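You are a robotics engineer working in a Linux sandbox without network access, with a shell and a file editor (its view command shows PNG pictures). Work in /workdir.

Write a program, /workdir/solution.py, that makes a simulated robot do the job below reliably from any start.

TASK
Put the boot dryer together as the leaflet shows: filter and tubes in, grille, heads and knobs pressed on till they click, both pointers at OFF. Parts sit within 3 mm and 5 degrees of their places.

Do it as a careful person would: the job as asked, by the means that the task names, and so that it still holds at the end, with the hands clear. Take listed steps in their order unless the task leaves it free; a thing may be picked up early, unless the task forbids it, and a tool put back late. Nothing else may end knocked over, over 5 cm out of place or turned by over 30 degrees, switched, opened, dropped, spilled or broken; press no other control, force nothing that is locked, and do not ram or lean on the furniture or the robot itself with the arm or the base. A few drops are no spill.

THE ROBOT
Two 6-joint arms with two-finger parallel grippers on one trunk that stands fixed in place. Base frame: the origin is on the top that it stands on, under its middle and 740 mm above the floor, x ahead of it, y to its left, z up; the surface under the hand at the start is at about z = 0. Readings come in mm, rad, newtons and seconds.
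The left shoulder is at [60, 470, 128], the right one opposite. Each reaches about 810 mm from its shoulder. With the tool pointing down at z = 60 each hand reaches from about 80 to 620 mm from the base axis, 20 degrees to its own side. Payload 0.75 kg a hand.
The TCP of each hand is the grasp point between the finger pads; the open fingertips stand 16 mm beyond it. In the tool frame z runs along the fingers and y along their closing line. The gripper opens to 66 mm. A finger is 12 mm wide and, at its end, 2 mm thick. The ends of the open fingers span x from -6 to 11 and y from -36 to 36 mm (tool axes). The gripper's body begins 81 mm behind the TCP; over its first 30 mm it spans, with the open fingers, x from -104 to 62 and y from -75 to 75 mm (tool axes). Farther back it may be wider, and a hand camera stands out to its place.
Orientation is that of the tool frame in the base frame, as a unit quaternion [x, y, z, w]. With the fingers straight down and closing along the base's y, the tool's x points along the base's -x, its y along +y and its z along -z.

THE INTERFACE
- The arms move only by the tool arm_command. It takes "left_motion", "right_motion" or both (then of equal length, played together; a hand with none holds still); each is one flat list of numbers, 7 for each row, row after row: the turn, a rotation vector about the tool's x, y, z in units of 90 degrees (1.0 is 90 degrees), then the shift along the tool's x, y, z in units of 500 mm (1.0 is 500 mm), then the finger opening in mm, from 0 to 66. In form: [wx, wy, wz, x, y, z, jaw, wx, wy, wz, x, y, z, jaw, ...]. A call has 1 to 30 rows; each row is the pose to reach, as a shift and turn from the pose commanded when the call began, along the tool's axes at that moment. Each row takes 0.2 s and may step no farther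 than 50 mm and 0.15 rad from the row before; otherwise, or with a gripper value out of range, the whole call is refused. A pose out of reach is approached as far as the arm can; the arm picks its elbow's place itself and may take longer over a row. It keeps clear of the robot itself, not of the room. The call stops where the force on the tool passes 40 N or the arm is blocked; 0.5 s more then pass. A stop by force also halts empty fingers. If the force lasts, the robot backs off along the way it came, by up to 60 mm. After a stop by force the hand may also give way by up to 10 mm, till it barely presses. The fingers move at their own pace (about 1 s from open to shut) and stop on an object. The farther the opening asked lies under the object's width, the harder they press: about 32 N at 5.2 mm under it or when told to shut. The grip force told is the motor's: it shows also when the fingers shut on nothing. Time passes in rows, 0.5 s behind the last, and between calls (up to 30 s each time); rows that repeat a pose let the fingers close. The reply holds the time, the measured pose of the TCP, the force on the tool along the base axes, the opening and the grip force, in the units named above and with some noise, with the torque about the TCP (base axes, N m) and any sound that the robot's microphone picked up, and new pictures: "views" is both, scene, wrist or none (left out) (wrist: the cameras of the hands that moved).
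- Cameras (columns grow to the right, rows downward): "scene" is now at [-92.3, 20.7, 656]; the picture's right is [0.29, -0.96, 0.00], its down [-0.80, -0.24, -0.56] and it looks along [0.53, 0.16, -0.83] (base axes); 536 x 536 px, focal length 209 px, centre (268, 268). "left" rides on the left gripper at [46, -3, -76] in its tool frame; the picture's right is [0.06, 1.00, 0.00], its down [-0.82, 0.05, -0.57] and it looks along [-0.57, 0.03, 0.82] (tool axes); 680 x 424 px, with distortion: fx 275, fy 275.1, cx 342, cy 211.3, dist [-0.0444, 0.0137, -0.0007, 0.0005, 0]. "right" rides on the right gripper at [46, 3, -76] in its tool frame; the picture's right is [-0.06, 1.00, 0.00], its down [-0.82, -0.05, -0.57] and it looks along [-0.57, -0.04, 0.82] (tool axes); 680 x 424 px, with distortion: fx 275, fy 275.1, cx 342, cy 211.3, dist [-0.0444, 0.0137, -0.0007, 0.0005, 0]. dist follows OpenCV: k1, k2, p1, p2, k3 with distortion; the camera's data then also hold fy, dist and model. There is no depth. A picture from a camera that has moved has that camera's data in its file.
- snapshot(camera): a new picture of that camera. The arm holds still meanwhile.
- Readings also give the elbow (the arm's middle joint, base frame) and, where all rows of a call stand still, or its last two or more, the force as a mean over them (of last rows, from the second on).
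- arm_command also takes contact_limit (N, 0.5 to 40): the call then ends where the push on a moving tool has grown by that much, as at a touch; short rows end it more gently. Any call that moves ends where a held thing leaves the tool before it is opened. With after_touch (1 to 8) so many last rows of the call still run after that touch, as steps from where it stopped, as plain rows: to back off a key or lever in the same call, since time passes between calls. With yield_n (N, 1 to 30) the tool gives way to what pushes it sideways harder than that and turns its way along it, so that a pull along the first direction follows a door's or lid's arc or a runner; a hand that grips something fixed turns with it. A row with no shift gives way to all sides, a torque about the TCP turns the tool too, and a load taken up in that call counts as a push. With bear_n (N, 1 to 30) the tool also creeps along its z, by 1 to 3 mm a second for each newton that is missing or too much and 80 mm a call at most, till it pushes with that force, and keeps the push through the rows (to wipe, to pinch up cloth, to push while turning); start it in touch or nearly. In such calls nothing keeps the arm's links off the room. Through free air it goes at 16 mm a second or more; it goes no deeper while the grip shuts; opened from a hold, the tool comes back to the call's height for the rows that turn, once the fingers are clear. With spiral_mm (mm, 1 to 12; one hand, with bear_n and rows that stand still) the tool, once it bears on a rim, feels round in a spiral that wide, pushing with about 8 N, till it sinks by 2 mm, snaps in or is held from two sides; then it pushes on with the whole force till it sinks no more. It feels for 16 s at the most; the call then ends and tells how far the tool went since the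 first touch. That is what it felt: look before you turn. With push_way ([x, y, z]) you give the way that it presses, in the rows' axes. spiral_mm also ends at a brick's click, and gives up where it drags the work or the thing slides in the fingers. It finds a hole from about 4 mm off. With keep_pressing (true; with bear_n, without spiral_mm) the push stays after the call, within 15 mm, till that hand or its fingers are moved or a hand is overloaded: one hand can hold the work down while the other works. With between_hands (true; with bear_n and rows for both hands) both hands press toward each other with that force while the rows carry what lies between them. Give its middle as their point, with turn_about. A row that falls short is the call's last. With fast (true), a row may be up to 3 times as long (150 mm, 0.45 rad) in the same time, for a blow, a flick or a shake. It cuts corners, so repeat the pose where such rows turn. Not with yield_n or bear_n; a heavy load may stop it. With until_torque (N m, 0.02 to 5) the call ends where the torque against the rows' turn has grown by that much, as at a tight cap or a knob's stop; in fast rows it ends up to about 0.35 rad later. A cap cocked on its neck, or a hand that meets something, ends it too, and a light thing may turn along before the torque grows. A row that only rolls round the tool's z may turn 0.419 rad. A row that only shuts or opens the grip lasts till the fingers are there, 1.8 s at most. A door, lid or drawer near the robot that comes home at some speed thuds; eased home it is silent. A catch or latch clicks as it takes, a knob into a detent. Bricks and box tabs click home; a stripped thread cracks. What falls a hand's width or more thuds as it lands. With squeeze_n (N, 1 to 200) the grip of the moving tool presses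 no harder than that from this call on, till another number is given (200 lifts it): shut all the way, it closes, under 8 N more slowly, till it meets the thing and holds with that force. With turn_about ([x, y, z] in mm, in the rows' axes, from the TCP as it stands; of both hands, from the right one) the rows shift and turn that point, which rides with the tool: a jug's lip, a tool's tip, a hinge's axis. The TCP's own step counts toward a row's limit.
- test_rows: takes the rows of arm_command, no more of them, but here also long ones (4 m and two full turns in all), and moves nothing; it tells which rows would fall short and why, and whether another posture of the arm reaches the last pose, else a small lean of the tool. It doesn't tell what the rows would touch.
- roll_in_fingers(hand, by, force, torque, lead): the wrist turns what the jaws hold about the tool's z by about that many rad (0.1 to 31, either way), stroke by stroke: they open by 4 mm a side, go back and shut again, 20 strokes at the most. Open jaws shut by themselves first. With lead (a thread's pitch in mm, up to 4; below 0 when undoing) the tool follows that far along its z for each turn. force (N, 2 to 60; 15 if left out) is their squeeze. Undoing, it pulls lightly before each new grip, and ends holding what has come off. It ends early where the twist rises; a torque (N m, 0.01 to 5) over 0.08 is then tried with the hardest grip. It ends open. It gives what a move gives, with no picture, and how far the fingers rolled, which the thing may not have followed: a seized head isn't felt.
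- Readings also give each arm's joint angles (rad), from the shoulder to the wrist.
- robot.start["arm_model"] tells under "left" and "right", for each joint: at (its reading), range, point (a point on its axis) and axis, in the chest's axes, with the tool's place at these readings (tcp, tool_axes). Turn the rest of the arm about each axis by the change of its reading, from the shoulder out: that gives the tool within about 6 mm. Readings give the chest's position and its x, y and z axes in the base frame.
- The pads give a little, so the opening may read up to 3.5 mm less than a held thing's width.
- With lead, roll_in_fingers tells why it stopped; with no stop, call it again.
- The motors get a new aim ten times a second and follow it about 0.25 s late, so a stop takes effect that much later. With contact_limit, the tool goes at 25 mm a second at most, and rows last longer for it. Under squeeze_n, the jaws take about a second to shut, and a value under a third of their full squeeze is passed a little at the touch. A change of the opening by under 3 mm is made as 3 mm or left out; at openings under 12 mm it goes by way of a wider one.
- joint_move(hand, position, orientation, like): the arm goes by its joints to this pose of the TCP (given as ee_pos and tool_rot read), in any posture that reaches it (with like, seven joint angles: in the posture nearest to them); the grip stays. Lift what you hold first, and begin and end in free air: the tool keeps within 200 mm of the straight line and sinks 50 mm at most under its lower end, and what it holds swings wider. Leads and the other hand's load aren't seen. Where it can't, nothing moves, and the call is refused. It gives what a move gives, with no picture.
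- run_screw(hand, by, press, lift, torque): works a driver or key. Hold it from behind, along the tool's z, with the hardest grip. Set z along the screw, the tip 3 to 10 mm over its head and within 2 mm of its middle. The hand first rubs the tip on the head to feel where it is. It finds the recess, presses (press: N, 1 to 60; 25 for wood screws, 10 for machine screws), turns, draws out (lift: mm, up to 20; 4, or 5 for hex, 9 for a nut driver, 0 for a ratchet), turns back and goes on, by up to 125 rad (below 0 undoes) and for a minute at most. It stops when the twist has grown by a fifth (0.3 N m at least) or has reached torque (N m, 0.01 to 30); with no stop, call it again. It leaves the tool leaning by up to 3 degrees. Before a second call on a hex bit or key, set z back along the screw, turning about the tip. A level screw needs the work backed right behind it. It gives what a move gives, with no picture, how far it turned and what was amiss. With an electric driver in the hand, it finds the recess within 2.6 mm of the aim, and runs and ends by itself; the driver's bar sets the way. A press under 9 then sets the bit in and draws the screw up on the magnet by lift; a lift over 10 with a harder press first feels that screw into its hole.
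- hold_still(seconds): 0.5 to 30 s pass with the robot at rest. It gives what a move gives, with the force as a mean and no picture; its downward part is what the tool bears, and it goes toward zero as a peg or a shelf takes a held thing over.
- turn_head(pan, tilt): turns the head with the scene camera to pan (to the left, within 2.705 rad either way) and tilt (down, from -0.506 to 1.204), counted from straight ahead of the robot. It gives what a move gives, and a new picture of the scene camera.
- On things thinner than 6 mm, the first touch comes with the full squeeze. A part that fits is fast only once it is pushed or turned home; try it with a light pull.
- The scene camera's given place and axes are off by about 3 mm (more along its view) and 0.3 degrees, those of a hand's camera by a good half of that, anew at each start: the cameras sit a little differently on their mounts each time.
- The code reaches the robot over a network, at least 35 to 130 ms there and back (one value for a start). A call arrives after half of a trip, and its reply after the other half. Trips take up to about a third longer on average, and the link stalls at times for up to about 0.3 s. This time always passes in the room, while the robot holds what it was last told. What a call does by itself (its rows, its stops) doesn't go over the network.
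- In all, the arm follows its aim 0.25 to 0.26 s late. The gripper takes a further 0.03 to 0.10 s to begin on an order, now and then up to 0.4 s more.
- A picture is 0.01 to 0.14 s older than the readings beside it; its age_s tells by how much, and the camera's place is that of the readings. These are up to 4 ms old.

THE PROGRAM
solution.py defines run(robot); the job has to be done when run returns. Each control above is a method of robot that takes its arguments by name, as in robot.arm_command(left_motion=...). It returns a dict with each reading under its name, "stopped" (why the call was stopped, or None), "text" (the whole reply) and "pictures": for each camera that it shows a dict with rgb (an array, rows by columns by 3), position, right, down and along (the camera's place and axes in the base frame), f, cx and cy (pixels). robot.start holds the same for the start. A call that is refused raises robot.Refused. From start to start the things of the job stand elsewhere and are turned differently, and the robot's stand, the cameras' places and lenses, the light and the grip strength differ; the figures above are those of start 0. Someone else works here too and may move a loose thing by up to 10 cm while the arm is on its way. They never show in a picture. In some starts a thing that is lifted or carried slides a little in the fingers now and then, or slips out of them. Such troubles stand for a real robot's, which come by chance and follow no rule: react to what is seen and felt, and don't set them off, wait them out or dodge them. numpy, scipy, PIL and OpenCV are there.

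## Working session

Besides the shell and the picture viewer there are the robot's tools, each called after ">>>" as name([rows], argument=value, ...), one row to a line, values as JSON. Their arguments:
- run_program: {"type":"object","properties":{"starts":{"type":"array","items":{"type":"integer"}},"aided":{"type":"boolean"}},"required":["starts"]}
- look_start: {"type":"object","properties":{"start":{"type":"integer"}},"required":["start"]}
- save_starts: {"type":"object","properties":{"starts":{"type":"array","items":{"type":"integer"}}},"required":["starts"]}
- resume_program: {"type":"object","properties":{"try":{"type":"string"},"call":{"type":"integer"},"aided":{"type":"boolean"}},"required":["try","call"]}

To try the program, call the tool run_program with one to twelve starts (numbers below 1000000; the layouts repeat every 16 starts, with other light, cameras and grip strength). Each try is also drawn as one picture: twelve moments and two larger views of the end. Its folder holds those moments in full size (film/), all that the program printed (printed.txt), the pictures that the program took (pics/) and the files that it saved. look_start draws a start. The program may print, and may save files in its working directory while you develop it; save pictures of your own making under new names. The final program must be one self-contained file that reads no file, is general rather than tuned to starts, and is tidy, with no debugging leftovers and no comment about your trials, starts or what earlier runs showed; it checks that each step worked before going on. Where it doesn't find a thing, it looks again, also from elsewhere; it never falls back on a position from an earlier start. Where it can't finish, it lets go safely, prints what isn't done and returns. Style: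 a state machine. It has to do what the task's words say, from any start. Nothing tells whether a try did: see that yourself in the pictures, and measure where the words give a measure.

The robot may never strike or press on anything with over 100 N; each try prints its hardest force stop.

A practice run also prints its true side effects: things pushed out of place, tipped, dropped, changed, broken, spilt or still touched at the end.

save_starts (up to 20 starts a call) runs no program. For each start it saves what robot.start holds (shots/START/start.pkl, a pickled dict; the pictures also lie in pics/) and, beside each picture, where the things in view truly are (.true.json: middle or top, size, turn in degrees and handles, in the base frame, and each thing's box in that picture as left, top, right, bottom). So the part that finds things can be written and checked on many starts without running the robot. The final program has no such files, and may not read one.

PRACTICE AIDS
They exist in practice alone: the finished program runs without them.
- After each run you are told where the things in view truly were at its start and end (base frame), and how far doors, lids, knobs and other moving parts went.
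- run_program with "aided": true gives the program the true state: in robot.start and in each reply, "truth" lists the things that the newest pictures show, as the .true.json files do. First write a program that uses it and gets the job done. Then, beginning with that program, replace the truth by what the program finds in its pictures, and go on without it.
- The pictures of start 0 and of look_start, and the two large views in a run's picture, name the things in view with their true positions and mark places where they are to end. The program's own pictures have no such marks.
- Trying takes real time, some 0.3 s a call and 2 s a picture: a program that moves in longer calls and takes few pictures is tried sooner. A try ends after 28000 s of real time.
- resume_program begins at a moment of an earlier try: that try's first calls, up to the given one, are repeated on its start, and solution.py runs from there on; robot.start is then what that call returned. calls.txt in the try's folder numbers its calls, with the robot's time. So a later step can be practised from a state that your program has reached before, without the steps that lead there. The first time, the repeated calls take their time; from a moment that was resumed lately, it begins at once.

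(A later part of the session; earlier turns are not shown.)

```bash
cd /workdir && cat src/h_job.py | sed -n 1,380p
```

```text
# ---------------------------------------------------------------- the job

class Job:
    """A state machine: each state is a method that does one stage of the work and returns the next state."""
    SETBACKS = 8
    HARDEST_PUSH = 33.0
    ASKEW = spread(2, 2, 6, 0.12, 0.12, 0.001)

    def __init__(self, robot):
        self.robot = robot
        self.calibration = Calibration()
        self.arms = [Arm(robot, side, self.calibration) for side in ("left", "right")]
        self.bench = Bench(robot, self.arms, self.calibration)
        self.planner = Planner(self.arms, self.bench.things)
        self.step = self.part = self.tool = self.grip = self.aside = self.turn = None
        self.setbacks = self.rounds = self.misses = self.tamps = self.unfound = 0
        self.checked = []

    def run(self):
        state = self.stow
        while state:
            try:
                state = state()
            except (Hindered, self.robot.Refused) as trouble:
                print(f"{state.__name__}: {trouble}")
                self.setbacks += 1
                if state == self.give_up:
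                    break
                if state in (self.approach, self.take):
                    self.planner.shunned.append(self.part.pose @ self.tool)
                if isinstance(trouble, Slipped) and self.bench.held:
                    state = self.follow_slip
                else:
                    state = self.recover if self.setbacks < self.SETBACKS else self.give_up
        undone = [step.kind.name for step in self.bench.steps if not step.part or not self.at_off(step)]
        print("Not done: " + ", ".join(undone) if undone else "The boot dryer is put together.")

    # ------------------------------------------------------------ helpers

    @property
    def load(self):
        return part_balls(self.part.kind, self.grip) if self.bench.held else None

    def go(self, arm, pose):
        load = self.load if arm is self.arm else None
        route = self.planner.route(arm, pose, arm.gap, load, without=(self.bench.held,))
        if route is None:
            raise Hindered(f"no free way for the {arm.side} arm")
        arm.travel(route)

    def park(self, keep=None):
        for arm in self.arms:
            if arm is not keep and not arm.parked:
                self.go(arm, arm.kinematics.forward(arm.rest))
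        if self.bench.held:
            self.part.pose = self.arm.pose @ self.grip

    def back_off(self, arm):
        """Draws the hand back along its fingers, if they are empty, and then up, as far as there is room."""
        holding = arm is self.arm and self.bench.held
        for back, rise in ((0, 40),) if holding else ((50, 0), (0, 50)):
            pose = moved(arm.pose @ shift(z=-back), rise * UP)
            q = arm.kinematics.solve(np.array([arm.pose, pose]))
            room = self.planner.clearance(arm, q, arm.gap, without=(self.bench.held,))
            if arm.reaches(pose) and (holding or arm.margin(q[1]) > -0.06) and room[1] > min(room[0] - 2, 10):
                arm.move(pose)

    def would_see(self, arm, pose):
        """The hand camera's view, without a picture, from a pose of the tool."""
        view = copy.copy(arm.view)
        view.pose, view.covered, view.blockers = pose @ arm.mount, np.zeros_like(view.covered), self.bench.things
        view.cover_fingers(arm.mount, arm.gap)
        return view

    def viewpoint(self, arm, thing, poses, extra=0.0):
        """The one of the tool poses from which the hand camera sees the thing best, or None."""
        cost = self.planner.rate(arm, poses[:, None], arm.gap, load=self.load, without=(self.bench.held,)) + extra
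        for index in np.flatnonzero(cost < np.inf):
            if self.bench.held:
                self.part.pose = poses[index] @ self.grip
            cost[index] += 600 / (len(Outline(self.would_see(arm, poses[index]), thing, thing.pose).pixels) + 10)
        return poses[cost.argmin()] if cost.min() < np.inf else None

    @staticmethod
    def poses_above(arm, thing, backs, heights, tilts, swing=0):
        """Tool poses that face a thing, at those distances short of it, heights and tilts."""
        away = thing.pose[:3, 3] - arm.kinematics.shoulder
        above = shift(*thing.pose[:2, 3]) @ spin(2, math.atan2(away[1], away[0]))
        return np.array([above @ shift(-back, aside, z) @ spin(2, swing * DEG) @ spin(1, math.pi - tilt * DEG)
                         for back, aside, z, tilt in grid(backs, (-40, 0, 40), heights, tilts)])

    def lookouts(self, arm, count=5):
        """Tool poses from which the hand camera sees most of the table between them."""
        x, y, _ = arm.kinematics.shoulder
        draws = self.planner.random.uniform((-20, 200, 305, -20, -160), (105, 620, 380, 50, 160), (1500, 5))
        poses = np.array([shift(x, y) @ spin(2, -np.sign(y) * bearing * DEG) @ shift(reach, 0, z)
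                          @ spin(1, math.pi - tilt * DEG) @ spin(2, roll * DEG)
                          for bearing, reach, z, tilt, roll in draws])
        poses = poses[self.planner.rate(arm, poses[:, None], OPEN) < 4.5][:250]
        spots = spots_round((280, 0.45 * y), 420, 30)[:, :3]
        spots = spots[(spots[:, 0] > 0) & (spots[:, 0] < 620)]
        spots[:, 2] = support(spots, self.bench.dryer) + 15
        sights = []
        for pose in poses:
            view = self.would_see(arm, pose)
            seen = view.shows(view.project(spots)) & in_sight(view, None, spots)
            sights.append(seen * np.minimum(1, 420 / np.linalg.norm(spots - view.pose[:3, 3], axis=1)))
        chosen, covered = [], np.zeros(len(spots))
        for _ in range(min(count, len(poses))):
            chosen.append(np.maximum(sights, covered).sum(1).argmax())
            covered = np.maximum(covered, sights[chosen[-1]])
        return sorted(poses[chosen], key=lambda pose: arm.kinematics.solve(pose)[5])

    def look_in_hand(self):
        """Takes a picture and finds how the part sits between the fingers."""
        arm, part = self.arm, self.part
        if arm.gap < 2 * part.kind.radius - 8:
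            raise Slipped("the fingers are empty")
        view = arm.look()
        part.pose = gripped = arm.pose @ self.grip
        firm, slid = [carried_over(doubt, inverse(self.grip) @ shift(z=PAD))
                      for doubt in (spread(1.5, 1, 1.5, 0.015, 0.04, 0.015), spread(6, 1.5, 6, 0.03, 0.2, 0.03))]
        score = matched = 0.0
        for rise, doubt in ((0, firm), (0, slid), (-12, slid), (-24, slid), (12, slid)):
            trial = Thing(part.kind, moved(gripped, rise * UP))
            fit = None if rise and matched > 0.7 else fit_thing(view, trial, doubt)
            if fit and fit.matched > 0.45 and fit.score > 1.08 * score:
                part.pose, score, matched = trial.pose @ from_twist(fit.twist), fit.score, fit.matched
        if part.kind.pointer:
            self.read_pointer(view, part)
        self.grip = inverse(arm.pose) @ part.pose
        return view

    @staticmethod
    def read_pointer(view, knob):
        """Turns the knob's frame so that its y runs along the pointer."""
        angle = pointer_angle(view, knob)
        if angle is not None:
            knob.pose, knob.aimed = knob.pose @ spin(2, angle - math.pi / 2), True
        return angle is not None

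    @staticmethod
    def at_off(step):
        return not step.kind.pointer or (step.part.aimed and abs(heading(step.sits)) < 2.5 * DEG)

    @staticmethod
    def entered(step, sits):
        """Whether a part with that pose over its seat has found its way in."""
        slant, depth = (3.5 * DEG, 5) if step.kind.tube else (16 * DEG, step.entry - 2)
        return np.hypot(*sits[:2, 3]) < 3.5 and lean(sits) < slant and abs(sits[2, 3]) < depth

    def check_tube(self, step, seen):
        """Counts a tube's step as undone if the tube hasn't shown in its place or has shown askew."""
        tube = step.part
        if seen is False:
            self.bench.lose(tube)
            raise Hindered(f"the {tube.kind.name} isn't where it was")
        if lean(tube.pose) > 3.5 * DEG:
            step.part = None
            raise Hindered(f"the {tube.kind.name} stands askew")

    def over(self, height):
        """The tool's pose that holds the part that high over its goal."""
        goal = self.bench.goal(self.step) if self.aside is None else self.aside
        return moved(goal @ self.turn, height * UP) @ inverse(self.grip)

    @property
    def fingertips(self):
        """How high the fingertips are above the held part's bottom."""
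        return apply(inverse(self.grip), [(x, 0, 16) for x in (-6, 11)])[:, 2].min()

    @property
    def on_tube(self):
        """Whether the held part is a head that has gone some way onto its tube."""
        if not (self.step.below and self.deliver == self.carry):
            return False
        sits = inverse(self.bench.goal(self.step)) @ self.arm.pose @ self.grip
        return np.hypot(*sits[:2, 3]) < 12 and abs(sits[2, 3]) < 12

    @property
    def deliver(self):
        return self.carry if self.aside is None and self.bench.host(self.step) else self.put_aside

    @property
    def host_slot(self):
        return "part" if self.step.below else "dryer"

    def lower(self, floor, entry, hardest):
        """Lowers the held part, pushing harder where it doesn't sink, till it clicks, reaches the floor or sticks.

        It takes the push off again and gives the height that was reached. On the rim of the entry, the push stays
        light. A tube leans with whatever pushes it, so over one the hand steers against its own drift.
        """
        arm, force, steering = self.arm, 0.0, np.zeros(3)
        trail = arm.trail_toward(moved(arm.pose, -10 * UP))
        arm.clicked, self.checked = False, []
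        height = arm.pose[2, 3] - self.over(0)[2, 3]
        for _ in range(36 + int(height / 2)):
            limit, asked = (hardest, hardest + 12) if height < entry - 4 else (7, 13)
            if arm.clicked or height < floor + 0.8 or force > asked or (force > 3 and arm.force[2] > limit):
                break
            pose = self.over(max(height - (2 if force else 4), floor - 1))
            arm.push(moved(pose, steering), trail, force)
            if self.step.below:
                steering[:2] = np.clip(steering[:2] + 0.5 * ((pose - arm.pose) @ self.grip)[:2, 3], -7, 7)
            before, height = height, arm.pose[2, 3] - self.over(0)[2, 3]
            force = force + 3.5 if before - height < 0.8 else max(0.0, force - (before - height))
        arm.relax()
        return height

    def open_up(self, pose, way=0.0):
        """Opens the fingers as wide as there is room for, at a pose and on that much of the way back from it."""
        arm, part = self.arm, self.part
        q = arm.kinematics.solve(np.array([pose @ shift(z=-back) for back in np.linspace(0, way, 4)]))
        opening = max(np.linspace(OPEN, opening_for(part.kind), 3),
                      key=lambda gap: min(self.planner.clearance(arm, q, gap, without=(part,)).min(), 8))
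        if opening != arm.jaw:
            arm.set_jaw(opening)

    def let_go(self):
        """Opens the fingers and draws the hand back."""
        arm = self.arm
        self.part.pose, self.bench.held = arm.pose @ self.grip, None
        self.open_up(arm.pose, 55)
        arm.move(arm.pose @ shift(z=-55), step=12)
        self.open_up(arm.pose)

    # ------------------------------------------------------------ states

    def stow(self):
        """Draws both arms up and aside, out of the head camera's view."""
        for arm in self.arms:
            arm.travel([np.r_[arm.q[0], arm.rest[1:]], arm.rest])
        return self.survey

    def survey(self):
        """Finds the dryer, the leaflet and the parts with the head camera."""
        bench = self.bench
        self.park()
        bench.follow_dryer()
        for pan, tilt in ((0.3, 0.9), (-0.3, 0.9), (0.0, 1.1), (None, None)):
            view = bench.scene()
            if bench.find_fixtures(view):
                break
            if pan is None:
                raise Hindered("the dryer or its leaflet isn't to be seen")
            self.robot.turn_head(pan=pan, tilt=tilt)
        bench.review(view)
        if not self.arms[0].calibrated:
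            bench.search([view], bench.SURE)
        return self.deliver if bench.held else self.calibrate

    def calibrate(self):
        """Learns an arm's errors from three looks at the dryer."""
        arm = next((arm for arm in self.arms if not arm.calibrated), None)
        if not arm:
            return self.search if len(self.bench.missing) > self.unfound else self.choose
        dryer, sightings = self.bench.dryer, 0
        self.planner.floor = 165.0 * bool(self.bench.missing)
        for swing, tilt in ((0, 15), (-35, 10), (35, 10)):
            poses = self.poses_above(arm, dryer, (50, 100, 150, 200), (200, 240), [tilt], swing)
            pose = self.viewpoint(arm, dryer, poses)
            if pose is not None:
                self.go(arm, pose)
                sightings += self.bench.observe(arm, arm.look(), "dryer")
        self.park()
        self.planner.floor = 0.0
        if not sightings or not self.bench.dryer_stayed(self.bench.scene()):
            self.calibration.forget(arm)
            raise Hindered(f"the {arm.side} hand's camera doesn't find the dryer in its place")
        arm.calibrated = True
        return self.calibrate

    def search(self):
        """Looks over the table with all cameras for the parts that are missing."""
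        bench, views = self.bench, [self.bench.scene()]
        self.planner.floor = 280.0
        for arm in self.arms:
            for pose in self.lookouts(arm):
                self.go(arm, pose)
                view = arm.look()
                bench.observe(arm, view, "dryer")
                views.append(bench.mask_robot(view, arm))
            self.park()
        self.planner.floor = 0.0
        for least in (bench.SURE, bench.LIKELY):
            bench.search(views, least)
        self.unfound = len(bench.missing)
        return self.choose

    def choose(self):
        """Picks the next step, a part for it and a grasp."""
        bench, planner = self.bench, self.planner
        pending = [step for step in bench.steps if not step.part or not self.at_off(step)]
        if not pending:
            return self.check_over
        self.rounds += 1
        if self.rounds > 4 * self.SETBACKS:
            return self.give_up
        self.aside, self.tamps, self.misses = None, 0, 0
        planner.whim, planner.daring = 0.7 * max(self.setbacks - 1, 0), min(2.0 * max(self.setbacks - 1, 0), 6)
        pending.sort(key=lambda step: bool(step.part) and not step.part.aimed)
        if pending[0].part:
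            pairs = [(pending[0].part, pending[0])]
        else:
            pairs = [(part, step) for step in pending if step.kind is pending[0].kind
                     for part in bench.loose if part.kind is step.kind]
        if not pairs:
            self.unfound = 0
            raise Hindered(f"no {pending[0].kind.name} is to be seen")
        for part, _ in pairs:
            if part.kind.marks and lean(part.pose) > 40 * DEG and not part.inspected:
                self.part = part
                return self.inspect
        grasp, self.part, self.step = self.best_pair(pairs)
        if not grasp:
            grasp, self.aside, self.part, self.step = self.make_way(pairs)
        self.arm, self.tool = grasp.arm, grasp.tool
        return self.approach

    def best_pair(self, pairs):
        """The grasp, part and step that are easiest, counting what that leaves for the other part of a pair."""
        plans = [(self.planner.grasp(part, self.next_pose(step)), part, step) for part, step in pairs]

        def cost(plan):
            left = [min(grasp.cost, 25) if grasp else 25 for grasp, part, step in plans
                    if part is not plan[1] and step is not plan[2]]
            return plan[0].cost + 0.9 * min(left, default=0) if plan[0] else np.inf

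        return min(plans, key=cost)

    def next_pose(self, step):
        """Where the step's part goes next: to its seat or, if it is a knob that sits there, some way toward OFF."""
        if step.part:
            return step.part.pose @ spin(2, -np.clip(heading(step.sits), -48 * DEG, 48 * DEG))
        return self.bench.goal(step)

    def make_way(self, pairs):
        """A grasp that puts a part aside: one of the wanted parts, to be gripped anew, or else a neighbour of one."""
        loose = self.bench.loose
        for part, step in pairs:
            plan = part in loose and self.planner.relay(part, self.bench.goal(step))
            if plan:
                return *plan, part, step
        for part, step in pairs:
            distances = {other: thing_distance(apply(other.pose, other.kind.height / 2 * UP), part) for other in loose}
            near = [other for other in sorted(loose, key=distances.get) if other is not part and distances[other] < 170]
            for others in [[other] for other in near] + [near]:
                if self.planner.blocked_by(part, self.next_pose(step), others):
                    for other in others:
                        plan = self.planner.clear_away(other, part)
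                        if plan:
                            return *plan, other, step
        raise Hindered(f"the {pairs[0][0].kind.name} can't be gripped")

    def inspect(self):
        """Looks at an end of a part that has fallen over, to tell its top from its foot."""
        part = self.part
        part.inspected, middle = True, (part.pose @ part.kind.middle)[:3, 3]
        poses = np.array([shift(*middle) @ spin(2, bearing * DEG) @ shift(x, 0, z) @ spin(1, math.pi - tilt * DEG)
                          for bearing, tilt, x, z in grid(range(0, 360, 20), (15, 30, 45), (0, 35), (55, 90, 130))])
        for arm in sorted(self.arms, key=lambda arm: np.linalg.norm(arm.kinematics.shoulder - middle)):
            end_on = np.abs(unit((poses @ arm.mount)[:, :3, 3] - middle) @ part.pose[:3, 2])
            pose = self.viewpoint(arm, part, poses[end_on > 0.5], 4 * (1 - end_on[end_on > 0.5]))
            if pose is not None:
                self.look_at_part(arm, pose, margin=0)
                break
        return self.choose

    def look_at_part(self, arm, pose, margin):
        """Brings a hand to the pose and finds how the part lies: its place, its ends and its pointer."""
        part, bench = self.part, self.bench
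        self.park(keep=arm)
        self.calibration.watch("part", part, doubt_about(part, 4, 0.06))
        self.go(arm, pose)
        view = arm.look()
        if not bench.observe(arm, view, "part"):
            bench.lose(part)
            raise Hindered(f"the {part.kind.name} isn't where it was")
```

```bash
cd /workdir && cat src/h_job.py | sed -n 380,700p
```

```text
            raise Hindered(f"the {part.kind.name} isn't where it was")
        if right_way_round(view, part) < -margin:
            part.pose, part.aimed = part.pose @ part.kind.flip, False
            self.calibration.watch("part", part, doubt_about(part, 2, 0.03))
        if part.kind.pointer and lean(part.pose) < 40 * DEG:
            self.read_pointer(view, part)

    def approach(self):
        """Brings the hand before the part and checks that it is there and how it is turned."""
        arm, part, bench = self.arm, self.part, self.bench
        expected, aimed, dryer = part.pose, part.aimed, bench.dryer.pose[:3, 3]
        self.open_up(part.pose @ self.tool, Planner.STANDOFF)
        self.look_at_part(arm, part.pose @ self.tool @ shift(z=-Planner.STANDOFF), margin=15)
        if part is self.step.part:
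            self.step.sits = spin(2, heading(inverse(bench.goal(self.step)) @ part.pose))
        bench.find_fixtures(bench.scene())
        if np.linalg.norm(bench.dryer.pose[:3, 3] - dryer) > 10:
            raise Hindered("the dryer has been moved")
        for step in bench.steps:
            if step.kind is part.kind and part in bench.loose and not step.part and bench.host(step):
                if self.entered(step, inverse(bench.goal(step)) @ part.pose):
                    self.step, arm.clicked = step, False
                    return self.verify
        turned = part.aimed > aimed or np.linalg.norm(to_twist(inverse(expected) @ part.pose)[3:]) > 12 * DEG
        cramped = self.planner.pick_costs(arm, part, self.tool[None], slack=3.0)[0] == np.inf
        return self.choose if turned or cramped else self.take

    def take(self):
        """Closes in on the part and grips it."""
        arm, part = self.arm, self.part
        arm.move(part.pose @ self.tool @ shift(z=-34))
        if not self.bench.observe(arm, arm.look(), "part"):
            raise Hindered(f"the {part.kind.name} isn't where it was")
        pose = part.pose @ self.tool
        arm.settle(pose @ shift(z=-27), PAD * UP, 1.5, tries=2)
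        arm.move(pose @ shift(z=-10), step=10)
        arm.settle(pose, PAD * UP, 1.2, tries=3)
        arm.set_jaw(0)
        if abs(arm.gap - (2 * part.kind.radius - 1.5)) > 4:
            raise Hindered(f"the fingers haven't closed on the {part.kind.name}")
        grip = inverse(arm.pose) @ part.pose
        self.grip = from_twist([0, 0, 0, *np.cross(grip[:3, 2], unit(grip[:3, 2] * (1, 0, 1)))]) @ grip
        self.grip[1, 3] = 0
        self.bench.held, arm.clicked = part, part is self.step.part
        return self.twist if arm.clicked else self.lift

    def lift(self):
        """Lifts the part. One that lay on the deck may have turned a knob, so the pointers are to be read again."""
        from_collar = self.part.kind.tube and lean(self.part.pose) < 25 * DEG
        if support(self.arm.pose[:3, 3], self.bench.dryer) and not from_collar:
            for step in self.bench.steps:
                if step.part:
                    step.part.aimed = False
        self.arm.move(moved(self.arm.pose, 45 * UP))
        self.look_in_hand()
        return self.deliver

    def carry(self):
        """Takes the part to its host and checks that the host is there."""
        arm, step, bench = self.arm, self.step, self.bench
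        self.turn = self.planner.arrival(arm, self.part, bench.goal(step), inverse(self.grip))
        if self.turn is None:
            return self.put_aside
        self.calibration.loosen("dryer", spread(1, 1, 0.01, 1e-4, 1e-4, 0.004))
        if step.below:
            self.calibration.watch("part", step.below.part, spread(2, 2, 1.5, 0.02, 0.02, 0.001))
        entry = self.over(step.entry)
        offsets = grid((-30, 0, 30), (-50, 0, 50), (22, 55))
        facing = spin(2, math.atan2(entry[1, 1], entry[0, 1]) + math.pi / 2)
        poses = np.array([moved(entry, offset) for offset in apply(facing, offsets)])
        pose = self.viewpoint(arm, bench.host(step), poses, np.linalg.norm(offsets, axis=1) / 40)
        self.go(arm, self.over(step.entry + 22) if pose is None else pose)
        view = self.look_in_hand()
        if self.fingertips > max(self.part.kind.grips) + 12:
            return self.put_aside
        seen = bench.observe(arm, view, self.host_slot)
        if seen is False:
            self.calibration.loosen(self.host_slot, self.ASKEW if step.below else spread(5, 5, 0.1, 0.001, 0.001, 0.02))
            arm.move(moved(arm.pose, 10 * UP))
            seen = bench.observe(arm, self.look_in_hand(), self.host_slot)
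        if not seen and not bench.dryer_stayed(bench.scene()):
            raise Hindered("the dryer has been moved")
        if step.below:
            self.check_tube(step.below, seen)
        elif seen is False:
            raise Hindered("the dryer isn't where it was")
        return self.align

    def align(self):
        """Sets the part right over its entry or, after misses, at further points of a spiral round it."""
        arm, entry = self.arm, self.step.entry
        radius, bearing = 1.4 * math.sqrt(max(self.misses - 1, 0) % 9), 2.4 * self.misses
        self.turn = spin(2, bearing) @ shift(radius) @ spin(2, heading(self.turn) - bearing)
        arm.move(self.over(entry + 20))
        arm.move(self.over(entry + 11))
        self.bench.observe(arm, self.look_in_hand(), self.host_slot)
        arm.move(self.over(entry + 6))
        arm.settle(self.over(entry + 3), self.grip[:3, 3], 0.8)
        return self.press

    def press(self):
        """Lowers the part into its seat: till it clicks if it is of that kind, and a tube till it stands upright.

        A head that sticks part way is set straight where it is, since lifting it might draw its tube out.
        """
        arm, step, kind = self.arm, self.step, self.part.kind
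        floor = max(-3.5, step.entry + 1 - self.fingertips) if kind.proud else -3.5
        for _ in range(4):
            height = self.lower(floor, step.entry, self.HARDEST_PUSH if kind.clicks else 8)
            missed = not arm.clicked and not (kind.proud and height < max(floor, 0) + 1.8)
            if not missed:
                break
            self.bench.observe(arm, self.look_in_hand(), self.host_slot)
            sits = inverse(self.bench.goal(step)) @ self.part.pose
            height, slant = sits[2, 3], lean(sits)
            missed = height > (step.entry - 2 if kind.proud else 6) or slant > 4 * DEG or np.hypot(*sits[:2, 3]) > 5
            if not (kind.tube or step.below) or height > 12:
                break
            if kind.tube:
                self.turn = shift(*sits[:2, 3]) @ spin(2, heading(self.turn))
            if height < 1.5 and slant < 1.5 * DEG:
                break
        if not missed:
            return self.stroke if kind.tube or step.below else self.release
        if self.on_tube:
            return self.release
        self.misses += 1
        if self.misses % 5 == 0:
            raise Hindered(f"the {kind.name} doesn't go in")
        return self.align

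    def stroke(self):
        """Slides the fingers lightly down a tube or its head and opens them while they still bear down.

        That leaves the tube standing flat, so that it neither rocks nor drops in its collar.
        """
        arm, part = self.arm, self.part
        arm.ease_grip()
        height = arm.pose[2, 3] - self.over(0)[2, 3]
        longest = np.clip(self.fingertips - part.kind.belly[0] - 6, 2, 22)
        poses = np.array([self.over(height - way) for way in np.linspace(2, longest, 5)])
        part.pose = self.bench.goal(self.step) @ self.turn
        free = self.planner.clearance(arm, arm.kinematics.solve(poses), arm.gap, between=part) > 3
        if free[0]:
            arm.move(poses[0])
            arm.move(poses[free][-1], step=4)
            self.grip = inverse(arm.pose) @ part.pose
        self.let_go()
        return self.verify

    def release(self):
        """Lets go of the part where it sits."""
        self.let_go()
        return self.verify

    def twist(self):
        """Turns a knob that sits on its shaft toward OFF."""
        arm, knob = self.arm, self.part
        self.look_in_hand()
        goal = self.next_pose(self.step)
        turn = self.planner.arrival(arm, knob, goal, inverse(self.grip))
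        goal = goal if turn is None else goal @ turn
        axis, pose = shift(*knob.pose[:3, 3]), arm.pose
        for _ in range(3):
            angle = heading(inverse(knob.pose) @ goal)
            if abs(angle) < 0.8 * DEG:
                break
            count = math.ceil(abs(angle) / (5 * DEG))
            for _ in range(count):
                pose = axis @ spin(2, angle / count) @ inverse(axis) @ pose
                arm.push(pose, -arm.SAG, 0.0)
            self.look_in_hand()
        arm.relax()
        return self.release

    def verify(self):
        """Looks whether the part sits in its place."""
        arm, step, part, bench = self.arm, self.step, self.part, self.bench
        view = arm.look()
        bench.observe(arm, view, "dryer")
        part.pose = bench.goal(step) @ spin(2, heading(inverse(bench.goal(step)) @ part.pose))
        self.calibration.watch("part", part, spread(1.5, 1.5, 3, 0.05, 0.05, 0.001))
        seen = bench.observe(arm, view, "part")
        if part.kind.pointer:
            self.read_pointer(view, part)
        sits = inverse(bench.goal(step)) @ part.pose
        entered = seen and self.entered(step, sits)
        down = entered and (part.kind.tube or lean(sits) < 4 * DEG and sits[2, 3] < 1 + 0.5 * self.tamps)
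        clicked = arm.clicked and (seen is not False or step.below)
        seated = clicked or (down and (self.tamps > 1 or not part.kind.clicks))
        if entered and not seated and self.tamps < 3:
            return self.tamp
        if not seated:
            step.part = None
            if not seen:
                bench.lose(part)
            raise Hindered(f"the {part.kind.name} doesn't sit in its place")
        if part is not step.part:
            self.setbacks = self.rounds = 0
        step.part, step.sits = part, spin(2, heading(sits))
        if step.below:
            bench.join(step)
        else:
            self.checked.append(step)
        return self.survey

    def check_over(self):
        """Looks down on each tube in turn, since it may have been jolted askew while other parts were pressed on."""
        bench, seen = self.bench, None
        step = next((step for step in bench.steps if step.kind.tube and step not in self.checked), None)
        if not step:
            self.park()
            return None
        tube, self.planner.floor = step.part, 290.0
        for arm in sorted(self.arms, key=lambda arm: np.linalg.norm(arm.kinematics.shoulder - tube.pose[:3, 3])):
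            poses = self.poses_above(arm, tube, (30, 60, 100, 150), (315, 350), (10, 25, 40))
            shallowness = np.linalg.norm((poses @ arm.mount - tube.pose)[:, :2, 3], axis=1) / 70
            pose = None if seen else self.viewpoint(arm, tube, poses, shallowness)
            if pose is not None:
                self.park(keep=arm)
                self.go(arm, pose)
                view = arm.look()
                bench.observe(arm, view, "dryer")
                bench.follow_dryer()
                self.calibration.watch("part", tube, self.ASKEW)
                seen = bench.observe(arm, view, "part")
        self.check_tube(step, seen)
        self.checked.append(step)
        return self.check_over

    def tamp(self):
        """Pushes a part that stands proud of its seat home, with the fingertips on its top."""
        arm, part = self.arm, self.part
        goal, rotation = self.bench.goal(self.step), arm.pose[:3, :3]
        corner = min((rotation @ (x, 0, 16) for x in (-6, 11)), key=lambda corner: corner[2])
        high_side = -10 * part.pose[:3, 2] * (1, 1, 0) / max(lean(part.pose), 6 * DEG)
        spot = apply(goal, part.kind.height * UP) + high_side
        self.turn, self.grip = np.eye(4), inverse(make_pose(rotation, spot - corner)) @ goal
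        proud = part.pose[2, 3] - goal[2, 3] + part.kind.radius * lean(part.pose)
        self.tamps += 1
        arm.set_jaw(0)
        arm.move(self.over(proud + 15))
        arm.settle(self.over(proud + 4), self.grip[:3, 3], 1.5, tries=2)
        self.lower(-3.5, np.inf, self.HARDEST_PUSH if part.kind.clicks or self.tamps > 1 else 16)
        arm.move(moved(arm.pose, 12 * UP) @ shift(z=-25))
        self.open_up(arm.pose)
        return self.verify

    def put_aside(self):
        """Sets the held part down at a free spot of the table."""
        arm, part = self.arm, self.part
        for rest in ([] if self.aside is None else [self.aside]) + self.planner.rests(part):
            self.aside, self.turn = rest, self.planner.arrival(arm, part, rest, inverse(self.grip))
            if self.turn is not None:
                break
        else:
            raise Hindered(f"there is no place for the {part.kind.name}")
        self.go(arm, self.over(45))
        self.look_in_hand()
        arm.move(self.over(20))
        arm.move(self.over(8))
        self.lower(-3.5, np.inf, 5)
        self.let_go()
        part.pose = self.aside @ self.turn if lean(self.aside) < 1 else self.aside
        part.aimed &= lean(self.aside) < 1
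        return self.survey

    def follow_slip(self):
        """Looks at the seat if the part has left the fingers right over it; else the part counts as missing."""
        arm, part, bench = self.arm, self.part, self.bench
        bench.held = None
        hovered = inverse(bench.goal(self.step)) @ arm.pose @ self.grip if self.deliver == self.carry else None
        if hovered is not None and np.hypot(*hovered[:2, 3]) < 12 and lean(hovered) < 15 * DEG:
            self.turn = spin(2, heading(hovered))
            part.pose = bench.goal(self.step) @ self.turn
            self.open_up(arm.pose, 30)
            arm.move(arm.pose @ shift(z=-30))
            self.go(arm, self.over(0) @ shift(z=-Planner.STANDOFF))
            return self.verify
        bench.lose(part)
        return self.recover

    def recover(self):
        """Frees the hands after a setback, so that the table can be looked over afresh."""
        self.planner.floor = 0.0
        for arm in self.arms:
            if not arm.parked:
                arm.relax()
                placing = arm is self.arm and self.bench.held and self.deliver == self.carry
                if placing and (arm.clicked or self.on_tube):
                    return self.release
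                if arm is self.arm and self.part and not self.bench.held:
                    self.open_up(arm.pose)
                self.back_off(arm)
        return self.survey

    def give_up(self):
        """Puts down what is held, at a free spot or else right below the hand, and takes the hands away."""
        if self.bench.held:
            with contextlib.suppress(Hindered, self.robot.Refused):
                self.put_aside()
        if self.bench.held:
            self.aside, self.turn = self.arm.pose @ self.grip, np.eye(4)
            self.aside[2, 3] = 0
            with contextlib.suppress(Hindered, self.robot.Refused):
                self.lower(-3.5, np.inf, 5)
            self.let_go()
        self.park()


def run(robot):
    Job(robot).run()
```

```bash
cd /workdir && cat src/f_plan.py
```

```text
# ---------------------------------------------------------------- planning

POST = (np.array([0.0, 0.0, 0.0]), np.array([-160.0, 0.0, 640.0]), 42.0)
POST_FOOT = (0, 0, 50, -10, 12)


def hand_balls(gap):
    """Balls (x, y, z, radius) that cover the hand. The camera guides the fingertips, so they need less room."""
    finger = [(x, gap / 2 + y, z, radius) for y, z, radius, xs in (
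        (1, 15, -3, (-5, 10)), (4, 2, -1, (-5, 9)), (8, -14, 5, (-7, 9)), (14, -32, 13, (-8, 10)),
        (22, -55, 21, (-4, 4))) for x in xs]
    body = [(x, y, -96, 15) for x in (-50, -18, 15, 47) for y in (-60, -30, 0, 30, 60)]
    body += [(x, y, z, 16) for x, z in ((-88, -98), (-95, -118)) for y in (-15, 15)]
    body += [(46, 0, -84, 14), (0, -62, -87, 14), (0, 62, -87, 14)]
    wrist = [(0, 0, -135, 48), (-60, 0, -135, 40), (0, 0, -190, 50)]
    return np.array(finger + [(x, -y, z, radius) for x, y, z, radius in finger] + body + wrist, float)


def part_balls(kind, pose):
    angles = np.arange(8) * math.pi / 4
    heights = np.linspace(3, kind.height - 3, 2 + int(kind.height // 35))
    points = [((kind.radius - 3) * math.cos(a), (kind.radius - 3) * math.sin(a), z) for a in angles for z in heights]
    return np.c_[apply(pose, points), np.full(len(points), 4.0)]


def box_distance(excess):
    return np.linalg.norm(np.maximum(excess, 0), axis=-1) + np.minimum(excess.max(-1), 0)


def cylinder_distance(points, x, y, radius, bottom, top):
    return box_distance(np.stack([np.hypot(points[..., 0] - x, points[..., 1] - y) - radius,
                                  np.abs(points[..., 2] - (bottom + top) / 2) - (top - bottom) / 2], -1))


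def rod_distance(points, start, end, radius):
    axis = end - start
    share = np.clip(((points - start) * axis).sum(-1) / (axis ** 2).sum(-1), 0, 1)
    return np.linalg.norm(points - start - share[..., None] * axis, axis=-1) - radius


def thing_distance(points, thing):
    own = apply(inverse(thing.pose), points)
    if thing.kind is LEAFLET:
        return LEAFLET.distance(own)
    if thing.kind is HOUSING:
        box = box_distance(np.abs(own - (HOUSING.LOW + HOUSING.HIGH) / 2) - (HOUSING.HIGH - HOUSING.LOW) / 2)
        return np.min([box] + [cylinder_distance(own, *solid) for solid in HOUSING.solids + HOUSING.SHAFTS], 0)
    return cylinder_distance(own, 0, 0, thing.kind.radius, 0, thing.kind.height)


def grip_pose(tilt, tips):
    """The tool's pose in a part's frame, leaning toward x, with the fingertips that far above the part's bottom."""
    overhang = (16 - PAD) * math.cos(tilt) + max(11 * math.sin(tilt), -6 * math.sin(tilt))
    return shift(z=tips + overhang) @ spin(1, math.pi - tilt) @ shift(z=-PAD)


def opening_for(kind):
    return min(OPEN, 2 * kind.radius + 12)


@dataclass
class Grasp:
    """An arm and its tool's pose in the frame of the part to be picked up, or a stack of such poses."""
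    arm: Arm
    tool: np.ndarray
    cost: float


class Planner:
    """Finds grasps and routes that keep the arms clear of everything known. It works with true joint angles.

    The hands stay above its floor. After setbacks it shuns the tool poses at which a pick has failed, its whim adds
    a random share to the costs, and its daring is how much less room than usual will do to pick a part up.
    """
    ROOM = 5.0
    STANDOFF = 70.0
    TILTS = np.array([10, 20, 0, 30, 37, 44, 50, 57, -12, 65, -25, 75, 90, -40, -55, -70, -90]) * DEG
    BEARINGS = np.arange(30) * 12 * DEG

    def __init__(self, arms, things):
        self.arms, self.things = arms, things
        self.floor = self.whim = self.daring = 0.0
        self.shunned = []
        self.random = np.random.default_rng(0)

    def clearance(self, arm, q, gap, load=None, between=None, without=(), parked=False):
        """The least room round the arm for each of a stack of joint vectors.

        The load is a set of balls in the tool's frame; the thing named by between may lie between the fingers.
        """
        elbow, wrist, tool = arm.kinematics.frames(q)
        shoulder, elbow, wrist = arm.kinematics.shoulder, elbow[:, None, :3, 3], wrist[:, None, :3, 3]
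        balls = hand_balls(gap) if load is None else np.vstack([hand_balls(gap), load])
        hand = np.einsum("nij,kj->nki", tool[:, :3, :3], balls[:, :3]) + tool[:, None, :3, 3]
        shares = np.linspace(0.2, 1, 6)[:, None]
        points = np.concatenate([hand, shoulder + shares * (elbow - shoulder), wrist + shares * (elbow - wrist)], 1)
        radii = np.r_[balls[:, 3], np.full(12, 42.0)]

        room = np.min([points[..., 2], rod_distance(points, *POST), cylinder_distance(points, *POST_FOOT)], 0)
        for thing in self.things:
            if thing not in without:
                distance = thing_distance(points, thing)
                if thing is between:
                    distance[:, :20] = np.inf
                room = np.minimum(room, distance)
        for other in self.arms:
            if other is not arm:
                joints = other.kinematics.frames(other.rest if parked else other.kinematics.solve(other.pose))
                corners = [other.kinematics.shoulder] + [frame[:3, 3] for frame in joints]
                for start, end, radius in zip(corners, corners[1:], (55, 55, 110)):
                    room = np.minimum(room, rod_distance(points, start, end, radius))
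        own = np.min([cylinder_distance(hand, *shoulder[:2], 112, -10, 90), rod_distance(hand, shoulder, elbow, 45),
                      hand[..., 2] - self.floor], 0)
        room[:, :len(balls)] = np.minimum(room[:, :len(balls)], own)
        return (room - radii).min(1)

    def rate(self, arm, tracks, gap, slack=0.0, **options):
        """The cost of each track (a short run of tool poses); infinite where the arm can't follow it freely."""
        q = arm.kinematics.solve(tracks)
        margin = arm.margin(q).min(1)
        good = (margin > -0.015 * slack) & (np.abs(np.diff(q, axis=1)).max((1, 2), initial=0) < 0.9)
        cost = np.full(len(tracks), np.inf)
        if good.any():
            q, margin = q[good], margin[good]
            room = self.clearance(arm, q.reshape(-1, 6), gap, parked=True, **options).reshape(len(q), -1).min(1)
            strain = 4 * np.maximum(0.3 - margin, 0) + 0.5 * np.abs(q[..., 3]).max(1) + 0.1 * np.abs(q[..., 5]).max(1)
            cost[good] = np.where(room > self.ROOM - slack, 30 / np.clip(room, 1, 25) + strain, np.inf)
        return cost

    def pick_costs(self, arm, part, tools, slack=0.0):
        poses = part.pose @ tools
        tracks = np.stack([poses @ shift(z=-self.STANDOFF), poses @ shift(z=-30), poses, moved(poses, (0, 0, 45))], 1)
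        level, cost = np.abs(poses[:, 2, 1]) < 0.12, np.full(len(tools), np.inf)
        cost[level] = self.rate(arm, tracks[level], opening_for(part.kind), self.daring + slack, between=part)
        for failed in self.shunned:
            apart = np.abs(poses - failed)
            cost += 6 * ((apart[:, :3, :3].max((1, 2)) < 0.4) & (apart[:, :3, 3].max(1) < 25))
        return cost

    def place_costs(self, arm, part, goal, tools, slack=0.0):
        poses = moved(goal, part.kind.proud * UP) @ tools
        tracks = np.stack([moved(poses, (0, 0, 65)), moved(poses, (0, 0, 30)), poses, poses @ shift(z=-50)], 1)
        level, cost = np.abs(poses[:, 2, 1]) < 0.2, np.full(len(tools), np.inf)
        cost[level] = self.rate(arm, tracks[level], opening_for(part.kind), slack, without=(part,))
        return cost

    def holds(self, kind, steepest=90.0, by_foot=False):
        """The ways to hold a kind of part, each from all sides."""
        holds, end = [], kind.flip if by_foot else np.eye(4)
        tilts = self.TILTS[np.abs(self.TILTS) <= steepest * DEG]
        grips = [tips for tips in kind.grips if not by_foot or kind.height - tips > kind.belly[0]]
        for tilt, arm, tips in itertools.product(tilts, self.arms, grips):
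            tool = grip_pose(tilt, tips)
            camera = tool @ arm.mount
            foot_unseen = unit(inverse(camera)[:3, 3])[2] < math.cos(37 * DEG)
            seat_hidden = np.hypot(*camera[:2, 3]) < kind.radius + 4
            cost = 1.5 * abs(tilt - 15 * DEG) + 1.5 * (tilt < 0) + 2.5 * foot_unseen + 6 * seat_hidden
            holds.append(Grasp(arm, end @ spin(2, self.BEARINGS) @ tool, cost + self.random.uniform(0, self.whim)))
        return holds

    def misturn(self, part):
        """What it costs for a part to arrive turned by each of the bearings."""
        return np.abs(wrap(self.BEARINGS)) * 4 + 3 * (self.BEARINGS > 0) if part.aimed else 0 * self.BEARINGS

    def grasp(self, part, goal, holds=None):
        """The best grasp that takes the part to the goal, or None."""
        best = Grasp(None, None, np.inf)
        for hold in self.holds(part.kind, part.kind.steepest) if holds is None else holds:
            cost = hold.cost + (self.pick_costs(hold.arm, part, hold.tool) if hold.cost + 2.4 < best.cost else np.inf)
            if np.min(cost) + 1.2 < best.cost:
                placing = self.place_costs(hold.arm, part, goal, hold.tool)
                cost += [(np.roll(placing, -side) + self.misturn(part)).min() for side in range(len(placing))]
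                if cost.min() < best.cost:
                    best = Grasp(hold.arm, hold.tool[cost.argmin()], cost.min())
        return best if best.arm else None

    def arrival(self, arm, part, goal, tool):
        """The turn about its axis with which the held part is best set down at the goal, or None."""
        turns = spin(2, self.BEARINGS)
        cost = self.place_costs(arm, part, goal, turns @ tool, slack=3.0) + self.misturn(part)
        return turns[cost.argmin()] if cost.min() < np.inf else None

    def rests(self, part):
        """Poses at free spots of the table where the part may be put aside, standing ones first."""
        spots = grid(np.arange(130, 460, 30), np.arange(-330, 340, 30), [20])
        room = np.min([thing_distance(spots, thing) for thing in self.things if thing is not part]
                      + [rod_distance(spots, *POST)]
                      + [cylinder_distance(spots, *arm.kinematics.shoulder[:2], 140, 0, 90) for arm in self.arms], 0)
        worth, chosen = np.minimum(room, 130) - 0.1 * np.linalg.norm(spots - part.pose[:3, 3], axis=1), []
        for index in np.argsort(-worth):
            apart = np.linalg.norm(spots[chosen] - spots[index], axis=1)
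            if room[index] > part.kind.radius + 35 and (apart > 85).all():
                chosen.append(index)
        standing = [shift(*spots[index, :2]) for index in chosen[:8]]
        lying = shift(z=part.kind.radius) @ spin(1, math.pi / 2) @ inverse(part.kind.middle)
        return standing + [shift(*spots[index, :2]) @ spin(2, angle) @ lying
                           for index in chosen[:4] if room[index] > part.kind.height / 2 + 30
                           for angle in np.arange(8) * math.pi / 4]

    def ways_aside(self, part, rests):
        """Those of the rests that the part can be taken to, each with its grasp."""
        holds = [hold for hold in self.holds(part.kind) + self.holds(part.kind, by_foot=True)
                 if self.pick_costs(hold.arm, part, hold.tool).min() < np.inf]
        for rest in rests:
            grasp = self.grasp(part, rest, holds)
            if grasp:
                yield grasp, rest

    def clear_away(self, part, neighbour):
        """A grasp and a rest that take the part well away from its neighbour, or None."""
        rests = [rest for rest in self.rests(part) if thing_distance(rest[:3, 3], neighbour) > 160]
        return next(self.ways_aside(part, rests), None)

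    def relay(self, part, goal):
        """A grasp and a rest on the table from which the part can go on to the goal or be stood up; or None."""
        kind, start, plans = part.kind, part.pose, []
        holds = [hold for hold in self.holds(kind, kind.steepest)
                 if self.place_costs(hold.arm, part, goal, hold.tool).min() < np.inf]
        for grasp, rest in self.ways_aside(part, self.rests(part)):
            if plans and lean(rest) > 1:
                break
            part.pose = rest
            onward = self.grasp(part, goal, holds) or (
                lean(rest) > 1 and not kind.tube and self.grasp(part, shift(*rest[:2, 3]), self.holds(kind)))
            part.pose = start
            if onward:
                plans.append((grasp.cost + onward.cost, grasp, rest))
        return min(plans, key=lambda plan: plan[0])[1:] if plans else None

    def blocked_by(self, part, goal, others):
        """Whether the part could be taken if the others weren't there."""
        everything = list(self.things)
        self.things[:] = [thing for thing in everything if thing not in others]
        free = self.grasp(part, goal) or self.relay(part, goal)
        self.things[:] = everything
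        return bool(free)

    def route(self, arm, goal, gap, load=None, without=()):
        """Joint readings that lead to the tool pose with room to spare, or None."""
        start, end = arm.kinematics.solve(arm.pose), arm.kinematics.solve(goal)
        ends = arm.kinematics.forward(np.array([start, end]))[:, :3, 3]
        snug = self.clearance(arm, np.array([start, end]), gap, load, without=without)

        def cost(first, last):
            reach = np.abs(last - first) @ (550, 550, 400, 150, 200, 100)
            q = np.linspace(first, last, 3 + int(reach / 25))
            margin = arm.margin(q)
            if margin.min() < min(margin[0], margin[-1], 0) - 0.03:
                return np.inf
            away = np.linalg.norm(arm.kinematics.forward(q)[:, None, :3, 3] - ends, axis=-1)
            needed = np.minimum((snug - 4 + 0.25 * np.maximum(away - 15, 0)).min(1), 28)
            return reach + 150 if (self.clearance(arm, q, gap, load, without=without) > needed).all() else np.inf

        if cost(start, end) < np.inf:
            return [arm.calibration.readings_for(arm, goal)]
        exits, entries = [(0.0, start)], [(0.0, end)]
        for attempt in range(9):
            for anchor, found, other in ((start, exits, end), (end, entries, start)):
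                for via in self.detours(arm, anchor, other, attempt):
                    found.append((cost(anchor, via), via))
                found[:] = sorted((item for item in found if item[0] < np.inf), key=lambda item: item[0])
            pairs = sorted(((a + b + np.abs(p - r) @ (550, 550, 400, 150, 200, 100), i, j)
                            for i, (a, p) in enumerate(exits) for j, (b, r) in enumerate(entries)))
            tried = pairs[:40] + [pairs[k] for k in np.sort(self.random.choice(len(pairs), min(60, len(pairs)), False))]
            for _, i, j in tried:
                if cost(exits[i][1], entries[j][1]) < np.inf:
                    vias = [exits[i][1]] * (i > 0) + [entries[j][1]] * (j > 0) + [end]
                    return [arm.calibration.readings_for(arm, arm.kinematics.forward(via)) for via in vias]
        return None

    def detours(self, arm, anchor, other, attempt):
        """Postures above the anchor: straight up at first, then drawn back along the fingers, then scattered."""
        pose = arm.kinematics.forward(anchor)
        if attempt < 2:
            ways = grid((40, 90, 150), (0, 50, 110)) if attempt else grid([0], (40, 80, 130, 190, 260))
            vias = arm.kinematics.solve(np.array([moved(pose @ shift(z=-back), rise * UP) for back, rise in ways]))
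        else:
            vias = anchor + self.random.uniform(0, 0.6, (14, 1)) * (other - anchor)
            vias += self.random.normal((0, -0.3, 0, 0, 0, 0), (0.1, 0.2, 0.25, 0.1, 0.2, 0.1), (14, 6)) \
                * (0.5 + 0.2 * attempt)
        return vias[arm.margin(vias) > np.clip(arm.margin(anchor), 0, 0.12)]
```

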